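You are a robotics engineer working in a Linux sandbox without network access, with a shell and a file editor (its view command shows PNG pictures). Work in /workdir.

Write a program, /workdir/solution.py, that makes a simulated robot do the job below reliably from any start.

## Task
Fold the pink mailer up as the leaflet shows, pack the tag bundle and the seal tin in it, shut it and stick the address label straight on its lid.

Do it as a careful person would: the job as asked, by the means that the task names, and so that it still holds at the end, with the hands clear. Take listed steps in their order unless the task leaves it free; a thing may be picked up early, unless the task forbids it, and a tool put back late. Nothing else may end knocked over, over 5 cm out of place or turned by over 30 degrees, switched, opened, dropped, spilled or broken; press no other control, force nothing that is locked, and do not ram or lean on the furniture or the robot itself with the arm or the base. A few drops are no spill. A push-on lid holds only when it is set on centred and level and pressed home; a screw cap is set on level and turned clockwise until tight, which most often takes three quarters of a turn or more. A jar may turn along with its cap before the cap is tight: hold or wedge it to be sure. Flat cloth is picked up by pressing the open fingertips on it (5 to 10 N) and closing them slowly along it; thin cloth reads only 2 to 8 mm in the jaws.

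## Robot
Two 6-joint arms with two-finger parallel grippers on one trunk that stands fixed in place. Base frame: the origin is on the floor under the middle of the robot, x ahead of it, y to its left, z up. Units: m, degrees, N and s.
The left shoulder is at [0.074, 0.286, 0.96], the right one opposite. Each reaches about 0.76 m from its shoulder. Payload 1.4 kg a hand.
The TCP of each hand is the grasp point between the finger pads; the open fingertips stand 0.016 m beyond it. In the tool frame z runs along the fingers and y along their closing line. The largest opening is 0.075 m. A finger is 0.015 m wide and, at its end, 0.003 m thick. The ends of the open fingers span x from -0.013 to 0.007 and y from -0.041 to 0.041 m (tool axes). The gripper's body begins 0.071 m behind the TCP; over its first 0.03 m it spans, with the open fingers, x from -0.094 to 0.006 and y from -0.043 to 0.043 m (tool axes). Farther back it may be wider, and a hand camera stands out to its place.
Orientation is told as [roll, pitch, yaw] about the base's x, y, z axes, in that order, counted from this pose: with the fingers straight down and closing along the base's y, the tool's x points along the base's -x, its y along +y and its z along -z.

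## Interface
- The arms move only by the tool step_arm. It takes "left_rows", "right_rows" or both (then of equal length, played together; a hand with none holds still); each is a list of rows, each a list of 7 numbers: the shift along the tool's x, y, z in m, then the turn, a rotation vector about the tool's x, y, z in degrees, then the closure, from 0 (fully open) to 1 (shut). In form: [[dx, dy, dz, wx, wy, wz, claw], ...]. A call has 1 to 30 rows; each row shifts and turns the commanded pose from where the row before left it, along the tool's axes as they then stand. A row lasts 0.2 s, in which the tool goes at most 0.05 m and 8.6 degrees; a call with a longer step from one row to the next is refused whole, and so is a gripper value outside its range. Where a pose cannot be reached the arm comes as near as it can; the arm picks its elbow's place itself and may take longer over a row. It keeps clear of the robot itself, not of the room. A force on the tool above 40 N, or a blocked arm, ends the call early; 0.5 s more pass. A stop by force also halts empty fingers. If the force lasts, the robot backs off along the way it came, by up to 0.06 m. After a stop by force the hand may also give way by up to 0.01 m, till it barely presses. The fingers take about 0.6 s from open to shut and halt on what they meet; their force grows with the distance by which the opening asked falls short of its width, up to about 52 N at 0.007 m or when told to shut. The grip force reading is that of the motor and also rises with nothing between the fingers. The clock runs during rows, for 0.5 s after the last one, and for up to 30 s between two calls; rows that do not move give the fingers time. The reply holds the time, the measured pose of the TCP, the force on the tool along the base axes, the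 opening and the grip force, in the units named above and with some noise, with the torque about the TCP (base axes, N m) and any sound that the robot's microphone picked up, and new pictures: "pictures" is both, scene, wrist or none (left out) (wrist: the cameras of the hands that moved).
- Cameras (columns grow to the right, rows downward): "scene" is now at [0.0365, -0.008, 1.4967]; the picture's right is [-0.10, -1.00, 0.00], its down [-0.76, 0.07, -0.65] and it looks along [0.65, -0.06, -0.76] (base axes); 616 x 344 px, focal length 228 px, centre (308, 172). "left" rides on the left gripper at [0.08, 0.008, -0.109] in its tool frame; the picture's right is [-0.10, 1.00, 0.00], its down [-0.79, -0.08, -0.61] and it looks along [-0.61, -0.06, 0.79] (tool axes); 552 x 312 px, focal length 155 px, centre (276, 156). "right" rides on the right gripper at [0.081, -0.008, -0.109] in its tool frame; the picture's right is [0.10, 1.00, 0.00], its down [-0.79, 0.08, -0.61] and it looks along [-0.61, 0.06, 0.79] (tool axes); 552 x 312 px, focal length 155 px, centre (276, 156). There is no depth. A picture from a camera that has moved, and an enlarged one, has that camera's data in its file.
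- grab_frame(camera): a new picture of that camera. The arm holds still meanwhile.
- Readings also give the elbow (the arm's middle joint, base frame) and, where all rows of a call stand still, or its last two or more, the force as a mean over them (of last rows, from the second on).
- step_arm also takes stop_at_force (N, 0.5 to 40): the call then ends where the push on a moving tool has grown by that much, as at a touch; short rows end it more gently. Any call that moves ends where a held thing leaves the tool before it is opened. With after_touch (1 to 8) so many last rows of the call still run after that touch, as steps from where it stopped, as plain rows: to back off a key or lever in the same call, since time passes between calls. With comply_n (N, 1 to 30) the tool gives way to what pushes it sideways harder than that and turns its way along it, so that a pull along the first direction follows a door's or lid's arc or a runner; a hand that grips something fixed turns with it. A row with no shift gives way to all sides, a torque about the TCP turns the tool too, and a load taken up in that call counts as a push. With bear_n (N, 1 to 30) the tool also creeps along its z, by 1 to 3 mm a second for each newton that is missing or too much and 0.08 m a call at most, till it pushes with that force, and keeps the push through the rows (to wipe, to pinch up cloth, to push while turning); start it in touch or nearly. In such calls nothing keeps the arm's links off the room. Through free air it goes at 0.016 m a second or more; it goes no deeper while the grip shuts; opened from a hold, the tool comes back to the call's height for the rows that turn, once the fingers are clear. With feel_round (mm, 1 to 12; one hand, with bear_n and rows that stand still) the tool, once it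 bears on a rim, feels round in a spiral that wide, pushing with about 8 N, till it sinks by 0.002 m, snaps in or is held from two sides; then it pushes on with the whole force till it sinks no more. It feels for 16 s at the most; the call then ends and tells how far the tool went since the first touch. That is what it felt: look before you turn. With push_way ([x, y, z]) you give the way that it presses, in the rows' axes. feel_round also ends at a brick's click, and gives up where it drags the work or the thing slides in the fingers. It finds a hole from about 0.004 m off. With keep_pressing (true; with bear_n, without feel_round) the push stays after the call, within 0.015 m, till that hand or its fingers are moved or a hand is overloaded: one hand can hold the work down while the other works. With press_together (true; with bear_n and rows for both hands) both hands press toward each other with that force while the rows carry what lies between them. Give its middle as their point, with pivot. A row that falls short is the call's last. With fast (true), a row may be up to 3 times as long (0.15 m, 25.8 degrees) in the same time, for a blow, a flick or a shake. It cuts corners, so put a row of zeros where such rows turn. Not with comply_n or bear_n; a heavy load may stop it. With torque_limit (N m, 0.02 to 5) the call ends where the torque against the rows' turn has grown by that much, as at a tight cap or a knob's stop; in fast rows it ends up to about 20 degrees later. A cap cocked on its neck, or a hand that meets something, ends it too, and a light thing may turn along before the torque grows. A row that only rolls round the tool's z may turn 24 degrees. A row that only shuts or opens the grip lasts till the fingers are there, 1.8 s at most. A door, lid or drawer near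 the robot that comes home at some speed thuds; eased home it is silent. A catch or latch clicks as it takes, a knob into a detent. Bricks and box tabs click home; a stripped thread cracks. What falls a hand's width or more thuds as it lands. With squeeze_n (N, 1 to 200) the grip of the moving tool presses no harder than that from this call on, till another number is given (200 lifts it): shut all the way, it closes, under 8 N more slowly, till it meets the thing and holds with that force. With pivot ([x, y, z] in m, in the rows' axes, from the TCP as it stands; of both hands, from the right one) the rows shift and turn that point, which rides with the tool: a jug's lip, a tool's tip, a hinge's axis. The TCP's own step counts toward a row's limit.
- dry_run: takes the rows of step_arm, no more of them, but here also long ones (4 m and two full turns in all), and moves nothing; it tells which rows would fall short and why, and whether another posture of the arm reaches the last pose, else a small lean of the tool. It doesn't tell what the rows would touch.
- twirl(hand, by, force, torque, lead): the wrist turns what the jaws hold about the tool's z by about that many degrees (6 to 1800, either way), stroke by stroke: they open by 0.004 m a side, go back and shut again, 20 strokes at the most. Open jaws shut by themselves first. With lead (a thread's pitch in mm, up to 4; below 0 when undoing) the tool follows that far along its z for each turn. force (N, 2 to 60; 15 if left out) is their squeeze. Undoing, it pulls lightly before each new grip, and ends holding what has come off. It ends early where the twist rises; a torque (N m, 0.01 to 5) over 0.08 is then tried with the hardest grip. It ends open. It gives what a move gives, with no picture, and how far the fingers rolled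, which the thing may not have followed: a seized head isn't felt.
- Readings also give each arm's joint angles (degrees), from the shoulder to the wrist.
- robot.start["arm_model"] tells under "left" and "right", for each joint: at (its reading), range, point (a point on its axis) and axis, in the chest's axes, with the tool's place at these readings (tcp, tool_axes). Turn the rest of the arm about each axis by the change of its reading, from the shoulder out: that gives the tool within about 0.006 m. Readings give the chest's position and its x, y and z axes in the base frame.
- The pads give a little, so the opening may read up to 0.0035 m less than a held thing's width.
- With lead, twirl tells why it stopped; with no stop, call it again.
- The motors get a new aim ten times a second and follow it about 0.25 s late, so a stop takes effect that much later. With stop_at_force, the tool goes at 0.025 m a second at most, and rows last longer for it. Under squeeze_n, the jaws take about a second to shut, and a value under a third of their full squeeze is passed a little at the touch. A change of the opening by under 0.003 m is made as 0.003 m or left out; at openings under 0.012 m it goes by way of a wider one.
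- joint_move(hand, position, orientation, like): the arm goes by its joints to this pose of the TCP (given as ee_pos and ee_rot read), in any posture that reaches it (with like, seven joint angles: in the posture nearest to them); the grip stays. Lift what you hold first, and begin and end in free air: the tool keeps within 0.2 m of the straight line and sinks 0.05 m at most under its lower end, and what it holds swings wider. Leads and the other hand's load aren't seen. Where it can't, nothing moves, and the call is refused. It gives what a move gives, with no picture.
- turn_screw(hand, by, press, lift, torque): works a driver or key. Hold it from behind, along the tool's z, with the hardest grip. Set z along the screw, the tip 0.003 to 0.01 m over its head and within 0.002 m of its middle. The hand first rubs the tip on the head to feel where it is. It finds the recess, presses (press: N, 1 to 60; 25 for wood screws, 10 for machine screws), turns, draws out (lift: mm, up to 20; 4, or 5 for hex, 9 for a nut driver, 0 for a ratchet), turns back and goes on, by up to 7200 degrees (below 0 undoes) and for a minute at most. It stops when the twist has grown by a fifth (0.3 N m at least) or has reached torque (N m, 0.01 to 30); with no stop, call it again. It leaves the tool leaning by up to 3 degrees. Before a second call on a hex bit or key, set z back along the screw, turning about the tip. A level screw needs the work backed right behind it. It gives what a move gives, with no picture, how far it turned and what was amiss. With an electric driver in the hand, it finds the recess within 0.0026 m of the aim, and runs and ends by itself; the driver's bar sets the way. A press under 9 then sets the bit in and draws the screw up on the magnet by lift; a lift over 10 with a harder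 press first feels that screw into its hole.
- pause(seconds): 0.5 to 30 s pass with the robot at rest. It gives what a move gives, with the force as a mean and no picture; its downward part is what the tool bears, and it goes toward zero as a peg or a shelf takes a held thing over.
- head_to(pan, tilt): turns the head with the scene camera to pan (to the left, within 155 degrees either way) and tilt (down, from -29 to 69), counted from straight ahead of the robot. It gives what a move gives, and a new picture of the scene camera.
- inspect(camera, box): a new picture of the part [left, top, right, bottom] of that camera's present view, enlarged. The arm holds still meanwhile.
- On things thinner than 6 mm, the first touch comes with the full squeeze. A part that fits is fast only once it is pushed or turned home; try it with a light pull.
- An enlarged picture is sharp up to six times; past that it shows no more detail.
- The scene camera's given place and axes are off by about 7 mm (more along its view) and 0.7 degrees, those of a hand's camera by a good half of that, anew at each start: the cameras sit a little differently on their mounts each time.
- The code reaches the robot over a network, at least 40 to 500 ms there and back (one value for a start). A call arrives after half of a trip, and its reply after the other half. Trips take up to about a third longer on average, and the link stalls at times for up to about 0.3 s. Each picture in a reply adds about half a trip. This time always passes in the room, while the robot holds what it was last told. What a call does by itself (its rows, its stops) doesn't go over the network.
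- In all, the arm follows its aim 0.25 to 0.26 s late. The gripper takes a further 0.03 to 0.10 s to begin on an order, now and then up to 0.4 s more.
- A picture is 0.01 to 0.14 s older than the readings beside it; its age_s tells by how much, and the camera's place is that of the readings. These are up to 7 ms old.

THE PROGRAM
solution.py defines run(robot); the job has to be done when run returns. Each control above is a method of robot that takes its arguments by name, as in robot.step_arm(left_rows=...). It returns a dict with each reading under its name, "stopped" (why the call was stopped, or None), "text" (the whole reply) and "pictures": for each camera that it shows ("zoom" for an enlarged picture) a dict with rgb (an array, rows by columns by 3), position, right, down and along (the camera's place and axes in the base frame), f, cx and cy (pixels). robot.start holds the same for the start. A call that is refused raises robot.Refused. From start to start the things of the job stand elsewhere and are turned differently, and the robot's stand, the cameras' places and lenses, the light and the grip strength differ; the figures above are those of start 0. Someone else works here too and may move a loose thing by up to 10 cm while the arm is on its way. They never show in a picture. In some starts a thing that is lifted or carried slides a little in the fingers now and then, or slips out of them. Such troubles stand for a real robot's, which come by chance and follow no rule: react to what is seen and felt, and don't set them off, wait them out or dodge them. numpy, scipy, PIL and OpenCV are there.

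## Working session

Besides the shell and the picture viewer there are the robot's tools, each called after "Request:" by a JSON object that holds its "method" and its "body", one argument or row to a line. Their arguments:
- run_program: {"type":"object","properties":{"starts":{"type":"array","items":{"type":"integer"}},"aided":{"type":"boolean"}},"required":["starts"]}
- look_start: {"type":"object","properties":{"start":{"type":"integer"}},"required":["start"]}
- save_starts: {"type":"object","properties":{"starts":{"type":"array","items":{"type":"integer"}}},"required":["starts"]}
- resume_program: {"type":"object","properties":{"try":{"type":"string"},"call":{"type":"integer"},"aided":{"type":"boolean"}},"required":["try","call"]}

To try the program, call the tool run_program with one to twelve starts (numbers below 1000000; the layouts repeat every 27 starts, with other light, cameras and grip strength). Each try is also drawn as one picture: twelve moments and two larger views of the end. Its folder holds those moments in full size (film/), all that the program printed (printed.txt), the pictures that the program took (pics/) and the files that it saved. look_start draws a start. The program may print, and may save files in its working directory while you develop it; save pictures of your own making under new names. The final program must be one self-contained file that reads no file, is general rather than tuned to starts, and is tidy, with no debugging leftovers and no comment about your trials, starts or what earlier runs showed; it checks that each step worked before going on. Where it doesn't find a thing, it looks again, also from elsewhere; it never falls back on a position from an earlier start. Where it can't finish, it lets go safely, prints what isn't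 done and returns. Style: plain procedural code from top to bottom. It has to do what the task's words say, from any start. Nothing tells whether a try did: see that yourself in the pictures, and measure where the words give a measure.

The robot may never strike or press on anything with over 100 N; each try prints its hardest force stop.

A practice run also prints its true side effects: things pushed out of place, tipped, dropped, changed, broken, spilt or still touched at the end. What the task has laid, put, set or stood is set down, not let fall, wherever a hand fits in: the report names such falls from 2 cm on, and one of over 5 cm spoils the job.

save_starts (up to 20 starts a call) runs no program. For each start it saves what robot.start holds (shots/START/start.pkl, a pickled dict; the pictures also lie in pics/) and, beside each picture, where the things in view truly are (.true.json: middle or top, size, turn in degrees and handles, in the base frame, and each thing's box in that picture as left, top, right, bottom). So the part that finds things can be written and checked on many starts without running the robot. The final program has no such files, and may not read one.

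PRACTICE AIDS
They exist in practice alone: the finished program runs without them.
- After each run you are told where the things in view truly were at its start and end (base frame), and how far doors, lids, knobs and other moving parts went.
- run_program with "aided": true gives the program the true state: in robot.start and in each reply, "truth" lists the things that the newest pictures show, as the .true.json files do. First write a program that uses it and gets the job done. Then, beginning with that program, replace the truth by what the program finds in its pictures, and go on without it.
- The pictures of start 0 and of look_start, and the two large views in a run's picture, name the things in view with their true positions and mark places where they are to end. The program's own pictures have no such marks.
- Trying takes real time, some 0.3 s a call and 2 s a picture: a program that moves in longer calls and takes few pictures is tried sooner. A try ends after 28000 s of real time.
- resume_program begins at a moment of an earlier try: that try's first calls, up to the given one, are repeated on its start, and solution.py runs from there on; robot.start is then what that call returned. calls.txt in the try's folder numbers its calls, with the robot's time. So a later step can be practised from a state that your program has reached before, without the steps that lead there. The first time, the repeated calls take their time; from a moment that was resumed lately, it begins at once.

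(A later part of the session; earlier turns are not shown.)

```bash
cd /workdir && cat src/a_base.py src/b_arm.py src/c_box.py src/d_see.py
```

```text
"""Fold the pink mailer, pack it, shut it and label it.

The mailer is modelled as hinged panels. After every step the model is fitted
to a picture of the head camera, and the step is repeated if it did not work.

Lengths are in m and angles in degrees. Places on the mailer are in mm, in the
axes of the flat blank: x to its right, y from the front wall to the lid.
A stance is (fingertip, tool axes, closure) and may add the force to push with.
"""
import re
import cv2
import numpy as np
from scipy.ndimage import distance_transform_edt,map_coordinates
from scipy.optimize import least_squares
from scipy.spatial.distance import cdist
from scipy.spatial.transform import Rotation
X,Y,Z=np.eye(3)
DESK=0.750
# All that is known of the robot, the mailer and the room.
S={}
#= Geometry
def turn(axis,degrees):
    angle=np.radians(degrees); x,y,z=axis; cross=np.array([[0,-z,y],[z,0,-x],[-y,x,0.]])
    return np.eye(3)+np.sin(angle)*cross+(1-np.cos(angle))*cross@cross
def rotation(vector): return Rotation.from_rotvec(np.radians(vector)).as_matrix()
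def rotation_vector(R): return Rotation.from_matrix(R).as_rotvec(degrees=True)
def heading(R): return np.degrees(np.arctan2(R[1,0],R[0,0]))
def wrapped(angle,period=360): return (angle+period/2)%period-period/2
def unit(vector): return np.asarray(vector,float)/np.linalg.norm(vector)
def ramp(value,low,high): return np.clip((value-low)/(high-low),0,1)
def between(a,b,share):
    """The pose that lies this share of the way from pose a to pose b."""
    return a[0]+share*(b[0]-a[0]),a[1]@rotation(share*rotation_vector(a[1].T@b[1]))
def sample(image,uv): return map_coordinates(image,[uv[...,1],uv[...,0]],order=1,cval=0.)
def thick(points,radius=0.):
    """Points as balls: rows of x, y, z and radius."""
    return np.concatenate([points,np.broadcast_to(radius,points.shape[:-1])[...,None]],-1)
#= The arms
HANDS=('left','right')
OTHER={'left':'right','right':'left'}
SIDE={'left':1,'right':-1}
DOWN=np.diag([-1.,1,-1])
AHEAD=np.array([[0.,0,1],[0,1,0],[-1,0,0]])
TIP=np.array([0,0,0.016])
WRIST_TO_TCP=np.array([0.0441,0,0.1663])
LOW=np.array([-140,-85,-86,-87,-87,-117.])
HIGH=np.array([140,115,83,87,87,117.])
# How far friction keeps each joint behind its aim, and its stiffness in N m a degree.
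FRICTION=np.array([0.22,0.6,0.42,0.28,0.42,0.42])
STIFFNESS=np.radians([80,80,80,10,10,10.])
# An arm's flaws: six joint offsets, three sags, the first joint's play, the camera's mount.
USUAL_FLAWS=np.r_[np.zeros(6),0.15,0.4,0,-0.2,np.zeros(6)]
FLAW_SPREAD=np.r_[0.8,1.5,1.5,2,2,2.5,0.15,0.3,0.4,0.06,[0.003]*3,[0.35]*3]
def shoulder(hand): return np.array([0.06,0.3*SIDE[hand],0.96])
def links(hand,q):
    """Elbow, wrist, the wrist's last joint and the tool axes at these joint angles."""
    upper,fore,pitch=np.radians(np.cumsum(q[1:4])); swing=turn(Z,q[0])
    elbow=np.array([0.02+0.264*np.sin(upper),0,0.264*np.cos(upper)])
    wrist=elbow+[0.245*np.cos(fore)+0.06*np.sin(fore),0,0.06*np.cos(fore)-0.245*np.sin(fore)]
    centre=wrist+[0.074*np.cos(pitch),0,-0.074*np.sin(pitch)]
    R=swing@turn(Y,np.degrees(pitch))@turn(Z,q[4])@turn(X,q[5])@AHEAD
    return *(shoulder(hand)+swing@point for point in (elbow,wrist,centre)),R
def tip_pose(hand,q):
    *_,centre,R=links(hand,q)
    return centre+R@(WRIST_TO_TCP+TIP),R
def solve(hand,tip,R):
    """Joint angles for one or many poses, and how far the elbow is stretched (1 is straight)."""
    d=tip-R@(WRIST_TO_TCP+TIP)-shoulder(hand); swing=np.arctan2(d[...,1],d[...,0]); c,s=np.cos(swing)[...,None],np.sin(swing)[...,None]
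    out,across=c*R[...,0,:]+s*R[...,1,:],c*R[...,1,:]-s*R[...,0,:]
    pitch=(np.arctan2(-R[...,2,2],out[...,2])+1.6)%(2*np.pi)-1.6; yaw=np.arcsin(np.clip(across[...,2],-1,1)); roll=np.arctan2(across[...,0],across[...,1])
    far=np.hypot(d[...,0],d[...,1])-0.02-0.074*np.cos(pitch); high=d[...,2]+0.074*np.sin(pitch); fore=np.hypot(0.245,0.06)
    stretch=(far**2+high**2-0.264**2-fore**2)/(2*0.264*fore); bend=np.arccos(np.clip(stretch,-1,1))
    upper=np.arctan2(far,high)-np.arctan2(fore*np.sin(bend),0.264+fore*np.cos(bend)); elbow=bend-np.arctan2(0.245,0.06)
    return np.degrees(np.stack([swing,upper,elbow,pitch-upper-elbow,yaw,roll],-1)),stretch
def joints(hand,tip,R): return solve(hand,tip,R)[0]
def reachable(hand,tip,R):
    """Degrees left to the nearest limit of the arm; negative where it cannot reach."""
    q,stretch=solve(hand,tip,R)
    return np.minimum(np.minimum(q-LOW,HIGH-q).min(-1),(0.96-stretch)*100)
def jacobian(hand,q):
    """The fingertip's shift for each radian of each joint."""
    return np.array([tip_pose(hand,q+step)[0]-tip_pose(hand,q)[0] for step in 0.01*np.eye(6)]).T/np.radians(0.01)
def true_joints(hand,q,flaws,sense):
    """Where the joints truly are when they read q, after moving in this sense."""
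    elbow,wrist,centre,R=links(hand,q); swing=turn(Z,q[0]); body=centre+0.065*R[:,2]
    at_wrist=9.81*(0.8*centre+0.7*body-1.5*wrist)@swing[:,0]; at_elbow=at_wrist+9.81*2*(wrist-elbow)@swing[:,0]
    at_yaw=-6.9*(body-centre)@np.cross(Z,swing@turn(Y,q[1:4].sum())@Z)
    return q+flaws[:6]+[flaws[9]*sense[0],0,*flaws[6:9]*[at_elbow,at_wrist,at_yaw],0]
def reading(hand):
    R=Rotation.from_euler('xyz',S['reply'][hand+'_ee_rot'],degrees=True).as_matrix()@DOWN
    return S['reply'][hand+'_ee_pos']+R@TIP,R
def where(hand):
    arm=S[hand]
    return tip_pose(hand,true_joints(hand,joints(hand,*reading(hand)),arm['flaws'],arm['sense']))
def wanted(hand,tip,R):
    """The joint readings at which the fingertip truly has this pose."""
    arm=S[hand]; q=target=joints(hand,tip,R)
    for _ in range(2): q=q+target-true_joints(hand,q,arm['flaws'],arm['sense'])
    return q
def take_stock(hand):
    """Plan on from where the hand is."""
    S[hand].update(told=reading(hand),q=joints(hand,*reading(hand)),goal=where(hand),push=np.zeros(3))
def begin(robot):
    S.update(robot=robot,reply=robot.start,heard='',seen=True,locked=set(),packed=set(),goods={},room=NOTHING)
    for hand in HANDS:
        S[hand]=dict(claw=0.,sense=np.zeros(6),bias=np.zeros(6),flaws=USUAL_FLAWS,grip=None,load=None); take_stock(hand)
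def aim(hand,q,claw):
    """The command that brings the soft joints to q, against friction and the wanted push."""
    arm=S[hand]
    if arm['push'].any():
        J=jacobian(hand,q); give=arm['push']@J/STIFFNESS; q=q+give*min(1,0.045/np.linalg.norm(J@np.radians(give)))
    arm.update(sense=np.clip(arm['sense']+(q-arm['q'])/0.25,-1,1),q=q,claw=claw)
    return *tip_pose(hand,np.clip(q+arm['bias']+FRICTION*arm['sense'],LOW-0.8,HIGH+0.8)),claw
def row(a,b,claw):
    shift=(b[0]-b[1]@TIP-a[0]+a[1]@TIP)@a[1]
    return [*map(float,shift),*map(float,rotation_vector(a[1].T@b[1])),float(claw)]
def row_count(a,b):
    whole=row(a,b,0)
    return 1+int(max(np.linalg.norm(whole[:3])/0.046,np.linalg.norm(whole[3:6])/8.5))
def play(aims,hold=0,**options):
    """Send the hands' aims in calls of up to 30 rows, and rest on the last for hold rows."""
    total=max(map(len,aims.values()))+hold; done=0; spare=8
    while done<total:
        rows={hand:[] for hand in aims}; owners=[]
        for k in range(done,total):
            goals={hand:line[min(k,len(line)-1)] for hand,line in aims.items()}; count=max(row_count(S[hand]['told'],goal) for hand,goal in goals.items())
            if owners and len(owners)+count>30: break
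            for hand,goal in goals.items():
                poses=[between(S[hand]['told'],goal,share) for share in np.linspace(0,1,count+1)]
                rows[hand]+=[row(a,b,goal[2]) for a,b in zip(poses,poses[1:])]; S[hand]['told']=goal[:2]
            owners+=[k]*count
        try: reply=S['reply']=S['robot'].step_arm(**{hand+'_rows':rows[hand] for hand in rows},**options); done=owners[-1]+1
        except S['robot'].Refused as refusal: reply=dict(text='',stopped=str(refusal))
        S['heard']+=' '.join(re.findall('heard: .*',reply['text']))
        short=re.search(r'row (\d+): [^;]*; short by ([\d.]+) m and ([\d.]+) deg',reply['text']); slipped=re.search(r'row (\d+).*left the tool',str(reply['stopped']))
        if slipped or (short and not reply['stopped'] and float(short[2])<0.012 and float(short[3])<8 and spare):
            # Card that slides off a finger, or a near miss, ends the call and resets both hands' aims.
            log_if(short,'SHORT',short and short[0])
            for hand in HANDS: aims.setdefault(hand,[(*S[hand]['told'],S[hand]['claw'])]); S[hand]['told']=reading(hand)
            done=owners[min(int((slipped or short)[1]),len(owners))-1]+(not slipped); spare-=not slipped
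        elif reply['stopped'] or 'out of reach' in reply['text']:
            log('STOP',[line for line in reply['text'].split('\n') if 'reach' in line])
            for hand in HANDS: take_stock(hand)
            raise RuntimeError('the arms were stopped: %s'%(reply['stopped'] or 'out of reach'))
def move(ways,step=0.025,swing=6,hold=0,by_joints=False,**options):
    """Take each hand through a stance or a list of them; None keeps a part as it is."""
    ways={hand:way if isinstance(way,list) else [way] for hand,way in ways.items()}; aims={hand:[] for hand in ways}
    for k in range(max(map(len,ways.values()))):
        legs={}
        for hand,way in ways.items():
            arm=S[hand]; stance=way[min(k,len(way)-1)]; tip,R,claw=(old if new is None else new for old,new in zip((*arm['goal'],arm['claw']),stance))
            legs[hand]=(arm['goal'],(tip,R),claw,stance[3] if len(stance)>3 else np.zeros(3))
            log_if(reachable(hand,tip,R)<0 or headroom(hand,tip,R,claw)<0.002,'!! reach',hand,tip,reachable(hand,tip,R),headroom(hand,tip,R,claw))
        count=int(np.ceil(max(max(np.linalg.norm(b[0]-a[0])/step,np.linalg.norm(rotation_vector(a[1].T@b[1]))/swing,1) for a,b,*_ in legs.values())))
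        for hand,(a,b,claw,push) in legs.items():
            arm=S[hand]; first,last,old_push=arm['q'],wanted(hand,*b),arm['push']; parts=max(count,int(np.abs(last-first).max()/swing)*by_joints)
            for share in np.arange(1,parts+1)/parts:
                arm['push']=old_push+share*(push-old_push)
                aims[hand].append(aim(hand,first+share*(last-first) if by_joints else wanted(hand,*between(a,b,share)),claw))
            arm['goal']=b
    play(aims,hold,**options)
def settle(hand,tries=1):
    """In free air, take out what the joints still fall short."""
    arm=S[hand]
    for _ in range(tries):
        if np.linalg.norm(where(hand)[0]-arm['goal'][0])<0.001: break
        q=wanted(hand,*arm['goal']); error=q-joints(hand,*reading(hand)); clear=np.abs(error)>0.12
        arm['bias']=np.clip(arm['bias']+np.where(clear&(error*arm['sense']<0),0.6,1)*error,-3,3); arm['q']=q-2*error*clear
        play({hand:[aim(hand,q,arm['claw'])]})
def lag(hand): return S[hand]['goal'][0]-where(hand)[0]
def opening(hand): return S['reply'][hand+'_finger_gap']
def closure(width): return float(np.clip(1-width/0.075,0,1))
def wait(seconds): S['reply']=S['robot'].pause(seconds=seconds)
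#= The mailer
CARD=0.0015
def mirrored(half): return half+[(-x,y) for x,y in half[::-1]]
def panel(parent,hinge,axis,outline):
    return dict(parent=parent,hinge=np.array([*hinge,0])/1000,axis=np.array([*axis,0.]),outline=np.c_[outline,np.zeros(len(outline))]/1000)
def blank():
    """The mailer's panels, each with the panel and the crease that it hangs on."""
    front=[(83.5,-56),(83.5,-113.3),(11.2,-113.3),(8.6,-107.2),(4.2,-103.9)]
    tuck=[(73.3,223.4),(73.3,255),(71.6,263),(66.8,270.6),(60,275.5),(51.5,277.3)]
    ear=np.array([(83.5,58.5),(135.3,58.5),(135.3,96.3),(110.5,110.7),(83.5,112.2)])
    outer=np.array([(85.8,-56.8),(143.8,-56.8),(143.8,56.8),(85.8,56.8)])
    rim=np.array([(143.8,-54),(148.6,-53.5),(148.6,53.5),(143.8,54)])
    inner=np.array([(148.6,-53.5),(205.3,-50.7),(205.3,50.7),(148.6,53.5)])
    wing=np.array([(78,115),(93,121.3),(102.5,128.5),(113,140.5),(127.4,163),(127.4,202),(78,219.8)])
    panels={'base':panel(None,(0,0),(1,0),mirrored([(85.8,-56),(85.8,56)]))}
    panels['front']=panel('base',(0,-56),(-1,0),mirrored(front))
    panels['back']=panel('base',(0,56),(1,0),mirrored([(83.5,56),(83.5,113.8)]))
    panels['lid']=panel('back',(0,113.8),(1,0),mirrored([(78,113.8),(78,223.4)]))
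    panels['tuck']=panel('lid',(0,223.4),(1,0),mirrored(tuck))
    for side,s in (('right',1),('left',-1)):
        panels[side+' front ear']=panel('front',(s*83.5,0),(0,-s),ear*[s,-1])
        panels[side+' back ear']=panel('back',(s*83.5,0),(0,-s),ear*[s,1])
        panels[side+' wall']=panel('base',(s*85.8,0),(0,-s),outer*[s,1])
        panels[side+' rim']=panel(side+' wall',(s*143.8,0),(0,-s),rim*[s,1])
        panels[side+' lining']=panel(side+' rim',(s*148.6,0),(0,-s),inner*[s,1])
        panels[side+' wing']=panel('lid',(s*78,0),(0,-s),wing*[s,1])
    return panels
PANELS=blank()
NAMES=list(PANELS)
CREASES=NAMES[1:]
def layout():
    """Which panel lies at each square millimetre of the flat blank, or -1."""
    index=np.full((600,600),-1,'i2')
    for k,P in enumerate(PANELS.values()): cv2.fillPoly(index,[np.round(P['outline'][:,:2]*1000+300).astype('i4')],k)
    return index
LAYOUT=layout()
def panel_at(points):
    cell=np.clip(points[...,:2]*1000+300.5,0,599).astype(int)
    return LAYOUT[cell[...,1],cell[...,0]]
def borders(step):
    """Points along all panels' borders: panel, place, outward direction, panel beyond."""
    rows=[]
    for k,P in enumerate(PANELS.values()):
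        corners=P['outline']; following=np.roll(corners,-1,0); sense=np.sign(np.cross(corners,following)[:,2].sum())
        for a,b in zip(corners,following):
            count=round(np.linalg.norm(b-a)/step); outward=sense*np.cross(unit(b-a),Z)
            rows+=[(k,*(a+(b-a)*(j+0.5)/count),*outward) for j in range(count)]
    rows=np.array(rows); owner,points,outward=rows[:,0].astype(int),rows[:,1:4],rows[:,4:]; beyond=panel_at(points+0.0012*outward)
    return owner,points,outward,np.where(beyond==owner,-1,beyond)
OWNER,BORDER,OUTWARD,BEYOND=borders(0.006)
def panel_points(k):
    grid=np.array([(x,y,0) for x in np.arange(-0.2,0.21,0.016) for y in np.arange(-0.104,0.28,0.016)])
    return np.r_[PANELS[NAMES[k]]['outline'],BORDER[OWNER==k][::2],grid[panel_at(grid)==k]]
POINTS={name:panel_points(k) for k,name in enumerate(NAMES)}
def lying_at(x,y,yaw): return dict(p=np.array([x,y,DESK+CARD/2]),R=turn(Z,yaw))
def frames(box):
    """Each panel's rotation and shift from the flat blank to where it is in this state."""
    placed={'base':(box['R'],box['p'])}
    for name in CREASES:
        P=PANELS[name]; R,p=placed[P['parent']]; fold=turn(P['axis'],box[name])
        placed[name]=(R@fold,p+R@(P['hinge']-fold@P['hinge']))
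    return placed
def spot(box,name,x,y,z=0):
    R,p=frames(box)[name]
    return R@np.array([x,y,z])/1000+p
def card(box,names=NAMES):
    placed=frames(box)
    return thick(np.concatenate([np.zeros((0,3))]+[POINTS[n]@placed[n][0].T+placed[n][1] for n in names]),CARD/2)
def branch(name):
    """A panel and all that hang on it."""
    return [name]+[m for n in CREASES if PANELS[n]['parent']==name for m in branch(n)]
def side_parts(hand): return [hand+part for part in (' wall',' rim',' lining',' front ear',' back ear')]
def all_but(*names): return [n for n in NAMES if n not in names]
def raised(points): return points[points[:,2]>DESK+0.004]
def tipped(box,tilt,about=0.056,**angles):
    """The mailer with its front lifted by tilt, about the line y = about of its base."""
    R=box['R']@turn(X,-tilt)
    return dict(box,R=R,p=box['p']+(box['R']-R)@[0,about,0],**angles)
def tilt_of(box): return -np.degrees(np.arcsin(box['R'][2,1]))
def level(box):
    flat=tipped(box,-tilt_of(box))
    return dict(flat,**lying_at(*flat['p'][:2],heading(box['R'])))
#= Fitting the mailer to a picture
def camera(picture):
    axes=Rotation.from_matrix(np.array([picture['right'],picture['down'],picture['along']]).T).as_matrix()
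    return dict(p=np.array(picture['position'],float),R=axes,f=picture['f'],centre=np.array([picture['cx'],picture['cy']])-0.5,rgb=picture['rgb'])
def shifted(cam,change,about):
    """The camera moved by change[:3] and turned by change[3:] about a point."""
    R=rotation(change[3:6])
    return dict(cam,R=R@cam['R'],p=about+R@(cam['p']-about)+change[:3])
def project(cam,points):
    local=(points-cam['p'])@cam['R']
    return cam['centre']+cam['f']*local[...,:2]/np.maximum(local[...,2:],1e-3)
def blur(image,sigma): return cv2.GaussianBlur(image,(0,0),sigma)
def tints(rgb):
    """Red and blue against green, less the cast that shows on the wood, and the brightness."""
    r,g,b=cv2.split(blur(rgb.astype('f4'),0.7)); red,blue,light=(r-g)/(r+g+20),(b-g)/(b+g+20),(r+g+b)/3
    wood=(red-blue>0.28)&(red+blue<0)&(light>55); cast=float(np.median((red+blue)[wood]))/2+0.043 if wood.mean()>0.02 else 0
    return red-cast,blue-cast,light
def lines(image,floor):
    """Edges as doubled-angle vectors, so that both flanks of a thin line add up."""
    dy,dx=np.gradient(image)
    return np.dstack([dx*dx-dy*dy,2*dx*dy])/(dx*dx+dy*dy+floor**2)[...,None]
def prepared(cam):
    """The camera with its picture sorted into pink card, wood, edges and what the robot hides."""
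    red,blue,light=tints(cam['rgb']); magenta=np.clip(red+blue,-0.12,0.16)
    pink=ramp(magenta,0.02,0.08)*ramp(red,0.01,0.05)*ramp(light,15,30)
    wood=ramp(red-blue,0.14,0.24)*ramp(-magenta,-0.02,0.02)*ramp(light,35,55)
    near=cv2.dilate(blur(pink,1),np.ones((7,7)))[...,None]; edges=(lines(np.log(light+15),0.045)+lines(pink,0.15))*near
    robot=cv2.morphologyEx((cam.get('robot',0)*(pink+wood<0.4)).astype('u1'),cv2.MORPH_OPEN,np.ones((3,3)))
    return dict(cam,pink=pink,wood=wood,magenta=magenta,edges=blur(edges,0.8),wide_edges=blur(edges,2)*1.5,worth=(pink-0.25-0.75*wood)*(1-robot),hidden=cv2.dilate(robot,np.ones((7,7))))
def silhouette(placed,cam,shrink=1):
    mask=np.zeros(np.array(cam['rgb'].shape[:2])//shrink,'u1')
    for name,(R,p) in placed.items():
        corners=PANELS[name]['outline']@R.T+p
        if ((corners-cam['p'])@cam['R'][:,2]).min()>0.01: cv2.fillPoly(mask,[np.round(((project(cam,corners)+0.5)/shrink-0.5)*16).astype('i4')],1,shift=4)
    return mask
def border_points(box,cam):
    """The panels' rotations and shifts, and their borders on the faces toward the camera."""
    R,p=map(np.array,zip(*frames(box).values())); facing=R[:,:,2]*np.sign(np.sum(R[:,:,2]*(cam['p']-p),1))[:,None]
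    return R,p,np.einsum('nij,nj->ni',R[OWNER],BORDER)+(p+facing*CARD/2)[OWNER]
def visible_borders(box,cam):
    """The border points that show as edges: indices, pixels, outward normals, length in pixels."""
    R,p,points=border_points(box,cam); eye=np.einsum('kji,kj->ki',R,cam['p']-p)[:,None]; rays=(points-cam['p'])@R
    share=-eye[...,2]/(rays[...,2]+1e-9); hidden=((share>0)&(share<0.9985)&(panel_at(eye+share[...,None]*rays)==np.arange(len(R))[:,None])).any(0)
    uv=project(cam,points); outward=np.einsum('nij,nj->ni',R[OWNER],OUTWARD)
    along=project(cam,points+0.001*np.cross(R[OWNER,:,2],outward))-uv; length=np.linalg.norm(along,axis=1)+1e-9
    normal=along[:,::-1]*[1,-1]/length[:,None]; normal*=np.sign(np.sum(normal*(project(cam,points+0.001*outward)-uv),1))[:,None]
    smooth=(BEYOND>=0)&(np.sum(R[OWNER,:,2]*R[BEYOND,:,2],1)>0.9); height,width=cam['pink'].shape
    inside=(uv>4).all(1)&(uv<[width-5,height-5]).all(1)&((points-cam['p'])@cam['R'][:,2]>0.03)
    i=np.flatnonzero(inside&~hidden&~smooth); i=i[cam['hidden'][tuple(uv[i,::-1].astype(int).T)]==0]
    return i,uv[i],normal[i],length[i]*np.where(BEYOND[i]<0,6,3)
def edge_strength(edges,uv,normal):
    pixel=np.round(uv).astype(int); found=edges[np.clip(pixel[...,1],0,len(edges)-1),np.clip(pixel[...,0],0,edges.shape[1]-1)]
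    return found[...,0]*(normal[...,0]**2-normal[...,1]**2)+found[...,1]*2*normal[...,0]*normal[...,1]
def likeness(box,cam):
    """How well a state of the mailer explains the picture's pink area and edges."""
    _,uv,normal,length=visible_borders(box,cam); cell=tuple((uv[:,::-1]/2).astype(int).T)
    # Borders that fall on one another share the edge that they lie on.
    crowd=np.zeros(np.array(cam['pink'].shape)//2,'f4'); np.add.at(crowd,cell,length); length=length/np.maximum(1,blur(crowd,1.6)[cell]*2)
    return length@(np.minimum(edge_strength(cam['wide_edges'],uv,normal),0.7)-0.22)+0.12*cv2.sumElems(silhouette(frames(box),cam)*cam['worth'])[0]
def matches(box,cam,reach,inner):
    """For each visible border point, the nearest edge of the picture across it."""
    i,uv,normal,_=visible_borders(box,cam); mask=silhouette(frames(box),cam).astype('f4'); steps=np.arange(-reach-4,reach+4.1,0.5)
    outline=(sample(mask,uv+2.5*normal)<0.1)&(sample(mask,uv+5*normal)<0.1)&(sample(mask,uv-2.5*normal)>0.9)
    path=uv[:,None]+steps[:,None]*normal[:,None]; magenta,pink,wood=(sample(cam[k],path) for k in ('magenta','pink','wood'))
    drop=(magenta[:,6:-10]-magenta[:,10:-6])/0.15*pink[:,2:-14]*(1-pink[:,14:-2])*(0.5*inner+wood[:,14:-2])
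    strength=np.where(outline[:,None],drop,0.6*inner*edge_strength(cam['edges'],path[:,8:-8],normal[:,None]))
    steps=steps[8:-8]; peak=np.argmax(strength*(1-0.4*(steps/reach)**2),1); weight=np.maximum(strength,0)**2*(np.abs(steps-steps[peak,None])<1.6)
    offset=weight@steps/(weight.sum(1)+1e-9); good=strength.max(1)>0.25
    return dict(i=i[good],uv=(uv+offset[:,None]*normal)[good],normal=normal[good],weight=np.where(outline,1,0.4)[good],tried=int((outline|inner).sum()))
def fit(make,x,spread,reaches,inner=False):
    """Refine the numbers x, from which make() builds a mailer and a camera, on the edges."""
    x=np.array(x,float); spread=np.array(spread,float); first=x.copy(); identity=np.eye(len(x))
    def errors(x,found):
        box,cam=make(x)
        return np.sum((project(cam,border_points(box,cam)[2][found['i']])-found['uv'])*found['normal'],1)
    for reach in reaches:
        found=matches(*make(x),reach,inner); error=errors(x,found); change=np.zeros(len(x))
        slopes=np.array([(errors(x+0.01*step,found)-error)/0.01 for step in np.diag(spread)]).T
        for scale in np.maximum(reach/np.array([2,4,8]),[1.2,1,0.8]):
            weight=found['weight']/(1+((error+slopes@change)/scale)**2)**2/max(scale,1.5)**2; certainty=slopes.T@(slopes*weight[:,None])+identity
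            change=-np.linalg.solve(certainty,slopes.T@(weight*error)+(x-first)/spread)
        x=x+change*spread
    agreeing=int(np.sum(np.abs(error+slopes@change)<1.5))
    return x,dict(agreeing=agreeing,share=agreeing/max(found['tried'],1),doubt=np.sqrt(np.diag(np.linalg.inv(certainty)))*spread)
def slid(box,x,y,yaw): return dict(box,p=box['p']+[x,y,0],R=turn(Z,yaw)@box['R'])
def best_places(box,cam,reach,yaws):
    """For each turn of the mailer, the shift within reach at which its silhouette fits best."""
    worth=cv2.resize(cam['worth'],None,fx=0.25,fy=0.25,interpolation=cv2.INTER_AREA); middle=box['p']+0.03*Z
    per_metre=(project(cam,middle+0.01*np.array([X,Y]))-project(cam,middle))/0.01/4; pad=int(reach*np.abs(per_metre).max())+1
    padded=np.pad(worth,pad); shifts=np.dstack(np.meshgrid(*[np.arange(-pad,pad+1)]*2))@np.linalg.inv(per_metre); far=np.linalg.norm(shifts,axis=2)>reach; found=[]
    for yaw in yaws:
        mask=silhouette(frames(slid(box,0,0,yaw)),cam,4).astype('f4'); score=cv2.matchTemplate(padded,mask,cv2.TM_CCORR)-1e6*far
        found.append((score.max(),slid(box,*shifts.reshape(-1,2)[score.argmax()],yaw)))
    return [state for _,state in sorted(found,key=lambda f:-f[0])]
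def scanned(box,cam,name,angles,merit,onward=None):
    """The best angle for one crease; the onward crease may bend back to make up for it."""
    states=[dict(box,**{name:angle}) for angle in [box[name],*angles]]
    if onward: states+=[dict(box,**{name:box[name]+step,onward:box[onward]-share*step}) for step in (-30,-24,-18,-12,-6,6,12,18) for share in (0.7,1,1.3)]
    return max(states,key=merit)
def refined(box,cam,spreads,reaches):
    def make(x): return dict(tipped(slid(box,*x[:3]),x[3]),**dict(zip(CREASES,x[4:]))),cam
    x,quality=fit(make,[0,0,0,0]+[box[n] for n in CREASES],spreads,reaches,True)
    return make(x)[0],quality
def estimate(guesses,cam,moved,tilt=0.01):
    """The state of the mailer in a picture. The creases that were moved may have any angle."""
    guess=guesses[0]; free=sorted((n for n in CREASES if n not in S['locked'] and (n in moved or guess[n] or not n.endswith(('rim','lining')))),key=lambda n:n not in moved)
    spreads=[0.02,0.02,5,tilt]+[6 if n in moved else 3 if n in free else 0.01 for n in CREASES]; onward={'back':'lid','lid':'tuck'}; results=[]
    def merit(box): return likeness(box,cam)-sum((0.1 if n in moved else 0.3 if guess[n] else 0.6)*abs(box[n]-guess[n])+max(0,-box[n]-3) for n in free)
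    def improved(box,names,step):
        for name in names:
            angles=np.arange(-12,126,step) if name in moved else box[name]+step*np.array([-4,-3,-2,-1,1,2,3,4])
            box=scanned(box,cam,name,angles,merit,onward.get(name) if box[name]>10 else None)
        box=max([box]+best_places(box,cam,0.02,(-6,-3,0,3,6))[:2],key=merit)
        return refined(box,cam,spreads,(8,5,3))
    rough=[improved(box,[n for n in free if n in moved or guess[n]>12],6) for box in guesses+best_places(guess,cam,0.04,range(-18,19,3))[:1]]
    box,quality=max(rough,key=lambda option:merit(option[0]))
    for step in (6,3): box,quality=improved(box,free,step)
    return dict(box,**{n:0 for n in free if abs(box[n])<7}),quality
```

```bash
cd /workdir && python3 dev/b.py once=0 && cat dev/b.py dev/hooks.py 2>/dev/null | head -150; ls dev
```

```text
import sys,base64,pickle,glob,zlib,numpy as np
src=''.join(open(p).read() for p in sorted(glob.glob('/workdir/src/*.py')))+open('/workdir/dev/hooks.py').read()
for a in sys.argv[1:]:
    if a.endswith('.pkl'):
        n,tag,st=pickle.load(open(a,'rb')); print('resume at call',n); st['head']={k:st['head'][k] for k in ('p','R','f','centre')}
        st['packed']=set(st['packed']); st.setdefault('goods',{})
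        for h in ('left','right'): st[h].pop('lens',0); st[h].setdefault('load',None)
        src+='BLOB=%r\n'%base64.b64encode(zlib.compress(pickle.dumps((n,tag,st))))
    elif a.endswith('.py'): src+=open(a).read()
    else: k,v=a.split('='); src+='DEV[%r]=%r\n'%(k,int(v) if v.isdigit() else v)
open('/workdir/solution.py','w').write(src); compile(src,'solution.py','exec')
import pickle,base64,time,os,traceback,sys
from PIL import Image
np.set_printoptions(precision=3,suppress=True,linewidth=190)
DEV=dict(n=0,pic=0,skip=None,stop=None,truth=[],t=time.time())
def log(*a):
    with open('log.txt','a') as f: print('[%d]'%DEV['n'],*a,file=f)
def log_if(c,*a):
    if c: log(*a)
class Counted:
    def __init__(s,robot): s._r=robot; s.start=robot.start; s.Refused=robot.Refused
    def __getattr__(s,name):
        def call(**kw):
            r=getattr(s._r,name)(**kw); DEV['n']+=1
            if isinstance(r,dict):
                if 'truth' in r and r.get('pictures'): DEV['truth']=r['truth']
                for l in r['text'].split('\n'):
                    if 'heard' in l: log('  SOUND',l)
                open('raw.txt','a').write('[%d] F %s %s %s\n'%(DEV['n'],[int(np.linalg.norm(r[h+'_ft_force'])) for h in HANDS if h+'_ft_force' in r],name,[l[:150] for l in r['text'].split('\n') if not re.match('(left|right|chest|head|t:)',l)]))
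                if r.get('stopped'): log('  stopped:',r['stopped'][:90])
            return r
        return call
SHORT={n:''.join(w[0] for w in n.split()).upper() if ' ' in n else n for n in CREASES}; SHORT.update({'left wing':'LG','right wing':'RG'})
TN={'front':'front wall','back':'back wall','lid':'lid','tuck':'tuck flap'}
for w in HANDS: TN.update({w+' front ear':w+' front ear',w+' back ear':w+' back ear',w+' wall':w+' outer wall',w+' rim':w+' wall top',w+' lining':w+' inner wall',w+' wing':w+' lid wing'})
def true_parts():
    T={t['name'].replace('pink mailer ',''):t for t in DEV['truth']}; m=T.get('pink mailer')
    if m and 'back wall' not in T and m['tilt']<3:
        kids=[n for n in ('left back ear','right back ear') if n in T]
        if kids:
            b=dict(lying_at(*m['centre'][:2],m['yaw']),**dict.fromkeys(CREASES,0)); b.update({n:T[n]['now'] for n in kids})
            def off(a): return sum((spot(dict(b,back=a),n,(109.4 if 'right' in n else -109.4),85.3)[2]-T[n]['centre'][2])**2+((spot(dict(b,back=a),n,(109.4 if 'right' in n else -109.4),85.3)-T[n]['centre'])@b['R'][:,1])**2 for n in kids)
            T['back wall']=dict(now=min(range(0,180),key=off)+0.01)
    return T
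def true_text(box=None):
    T=true_parts(); s=''
    if 'pink mailer' in T: m=T['pink mailer']; s+='T(%d %d %d %d t%d) '%(*[round(1000*v) for v in m['centre']],m['yaw'],m['tilt'])
    for n in CREASES:
        t=T[TN[n]]['now'] if TN[n] in T else None; e=box[n] if box else None
        if (n in S['locked'] and box) or max(abs(t or 0),abs(e or 0))<3: continue
        s+=' %s %s'%(SHORT[n],'?' if t is None else '%.0f'%t)+('' if e is None or (t is not None and abs(e-t)<3.5) else '/%.0f'%e)
    return s
def save(im,tag):
    DEV['pic']+=1; Image.fromarray(np.ascontiguousarray(im)).save('v%03d_%03d_%s.jpg'%(DEV['n'],DEV['pic'],tag),quality=88)
def light(cam): return {k:cam[k] for k in ('p','R','f','centre','rgb','robot') if k in cam}
def log_picture(cam,tag,box=None):
    im=np.array(cam['rgb'])
    if box:
        for u in visible_borders(box,cam)[1][::2]: cv2.circle(im,tuple(np.round(u).astype(int)),1,(0,255,0),-1)
    save(im,tag)
    if tag!='look': log('   ',tag,true_text())
def log_look(cam,guesses,ranges,tilt,quality):
    b=S['box']; log('  look (%d %d %d t%d) %.2f'%(*(b['p'][:2]*1000).round(),round(heading(b['R'])),round(tilt_of(b)),quality['share']),true_text(b)); log_picture(cam,'look',b)
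    pickle.dump(dict(cam=light(cam),guesses=guesses,ranges=ranges,tilt=tilt,locked=set(S['locked']),truth=DEV['truth'],box=b),open('look%03d.pkl'%DEV['n'],'wb'))
def log_peek(tag='peek'):
    if DEV.get('peek',1): log_picture(snapshot(S['box']['p']+0.05*Z,0.15),tag)
def log_lag(hand,tag): log('    %s %s lag'%(tag,hand),(lag(hand)@S['box']['R']*1000).round().astype(int),'push %.1f'%np.linalg.norm(S[hand]['push']))
def log_survey(cam):
    T=true_parts(); L=S['label']; t=T.get('address label'); log('survey label',L['p'][:2],round(heading(L['R'])),'%.2f'%L['score'],t and (t['centre'][:2],t['yaw']),'edge',S['edge'][0][1].round(3),S['edge'][1].round(3))
    if S['left']['flaws'] is not USUAL_FLAWS:
        im=np.array(cam['rgb']); z=snapshot(placed(L,np.array([0,-0.08,-0.04])),0.16); pickle.dump(dict(cam=light(cam),zoom=light(z),truth=DEV['truth'],box=S['box'],label=L),open('survey.pkl','wb'))
        for u in project(cam,S['room'][:,:3]): cv2.circle(im,tuple(np.round(u).astype(int)),1,(255,0,0),-1)
        cv2.line(im,*[tuple(project(cam,S['edge'][0]*S['edge'][1]+np.cross(Z,S['edge'][0])*y+Z*DESK).astype(int)) for y in (-0.3,0.4)],(0,255,255)); save(im,'room')
def log_sight(name,cam,thing):
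    t=true_parts().get(name); log('  sight',name,(thing['p']*1000).round(),round(heading(thing['R'])),'%.2f'%thing['score'],t and ((np.array(t['centre'])*1000).round(),t['yaw'],t['tilt']))
    im=np.array(cam['rgb'])
    for u in project(cam,goods_balls(name,thing)[:,:3]-0.012*Z) if name in GOODS else project(cam,placed(thing,block((-30,0,30),(-42.5,0,42.5),[0]))): cv2.circle(im,tuple(np.round(np.clip(u,-999,9999)).astype(int)),1,(255,0,0),-1)
    save(im,'sight'); pickle.dump(dict(cam=light(cam),name=name,thing=thing,truth=DEV['truth'],label=S['label'],box=S['box']),open('sight%03d.pkl'%DEV['n'],'wb'))
def log_label(tag):
    cam=snapshot(S['box']['p']+0.06*Z,0.11); save(cam['rgb'],tag); T=true_parts(); t,m=T.get('address label'),T.get('pink mailer')
    if t and m: log('  LABEL',tag,((np.array(t['centre'])-m['centre'])@turn(Z,m['yaw'])*1000).round(),'yaw',wrapped(t['yaw']-m['yaw'],180),'tilt',t['tilt'],t.get('foot_top_z'))
def log_flaws(views,before,flaws,count):
    log('flaws',count,flaws['left'][10:13]*1000,flaws['right'][10:13]*1000); pickle.dump(dict(views=[dict(v,cam=light(v['cam'])) for v in views],box=before),open('views.pkl','wb'))
def step(tag,action,*a,**k):
    if DEV['skip']:
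        if DEV['skip']!=tag: return
        DEV['skip']=None
    st={k:v for k,v in S.items() if k not in('robot','reply')}; st['reply']={k:v for k,v in S['reply'].items() if k not in ('pictures','truth')}
    pickle.dump((DEV['n'],tag,st),open('mark_%s.pkl'%tag,'wb')); log('#### %s  t=%.0f real=%.0f'%(tag,S['reply'].get('t',0),time.time()-DEV['t']))
    if DEV['stop']==tag: raise KeyboardInterrupt
    action(*a,**k)
def run(robot):
    robot=Counted(robot)
    if 'BLOB' in globals():
        import zlib
        DEV['n'],DEV['skip'],st=pickle.loads(zlib.decompress(base64.b64decode(BLOB))); S.update(st,robot=robot); S.setdefault('seen',True); S['head']['rgb']=np.zeros((344,616,3),'u1')
    else: begin(robot)
    try: globals().get('experiment',dev_job)(); log('FINISHED real=%.0f'%(time.time()-DEV['t']))
    except KeyboardInterrupt: log('HALT')
    except Exception: log('FAILED',traceback.format_exc()[-(90 if 'could not' in traceback.format_exc()[-90:] else 700):])
    if DEV.get('away',1): robot.head_to(pan=150,tilt=-25)
def dev_job():
    for f in ('fold_up','pack_up','shut_up','label_up'):
        if f in globals(): globals()[f]()
_insist=insist
def insist(what,done,action,*a,**k):
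    if DEV.get('once',1) and 'slide' not in what and 'turn' not in what and 'place' not in what: k['tries']=DEV.get('once',1)
    _insist(what,done,action,*a,**k)
acts.py
acts_old.py
acts_old2.py
b.py
bench.py
build.py
cal1.py
cal2.py
cal3.py
core.py
devtools.py
e1.py
e10.py
e11.py
e12.py
e13.py
e14.py
e15.py
e16.py
e17.py
e18.py
e19.py
e2.py
e20.py
e21.py
e22.py
e23.py
e24.py
e25.py
e26.py
e27.py
e28.py
e29.py
e3.py
e30.py
e31.py
e32.py
e33.py
e34.py
e35.py
e36.py
e37.py
e38.py
e39.py
e4.py
e40.py
e41.py
e42.py
e43.py
e44.py
e45.py
e46.py
e47.py
e48.py
e5.py
e6.py
e7.py
e8.py
e9.py
ears.py
ed.py
f.sh
hooks.py
lab0.py
lib0.py
lid.py
mont.py
o.py
off.py
plan.py
plan_old.py
s.sh
sides.py
topdown.py
v.sh
vis.py
vis0.py
x0.py
```

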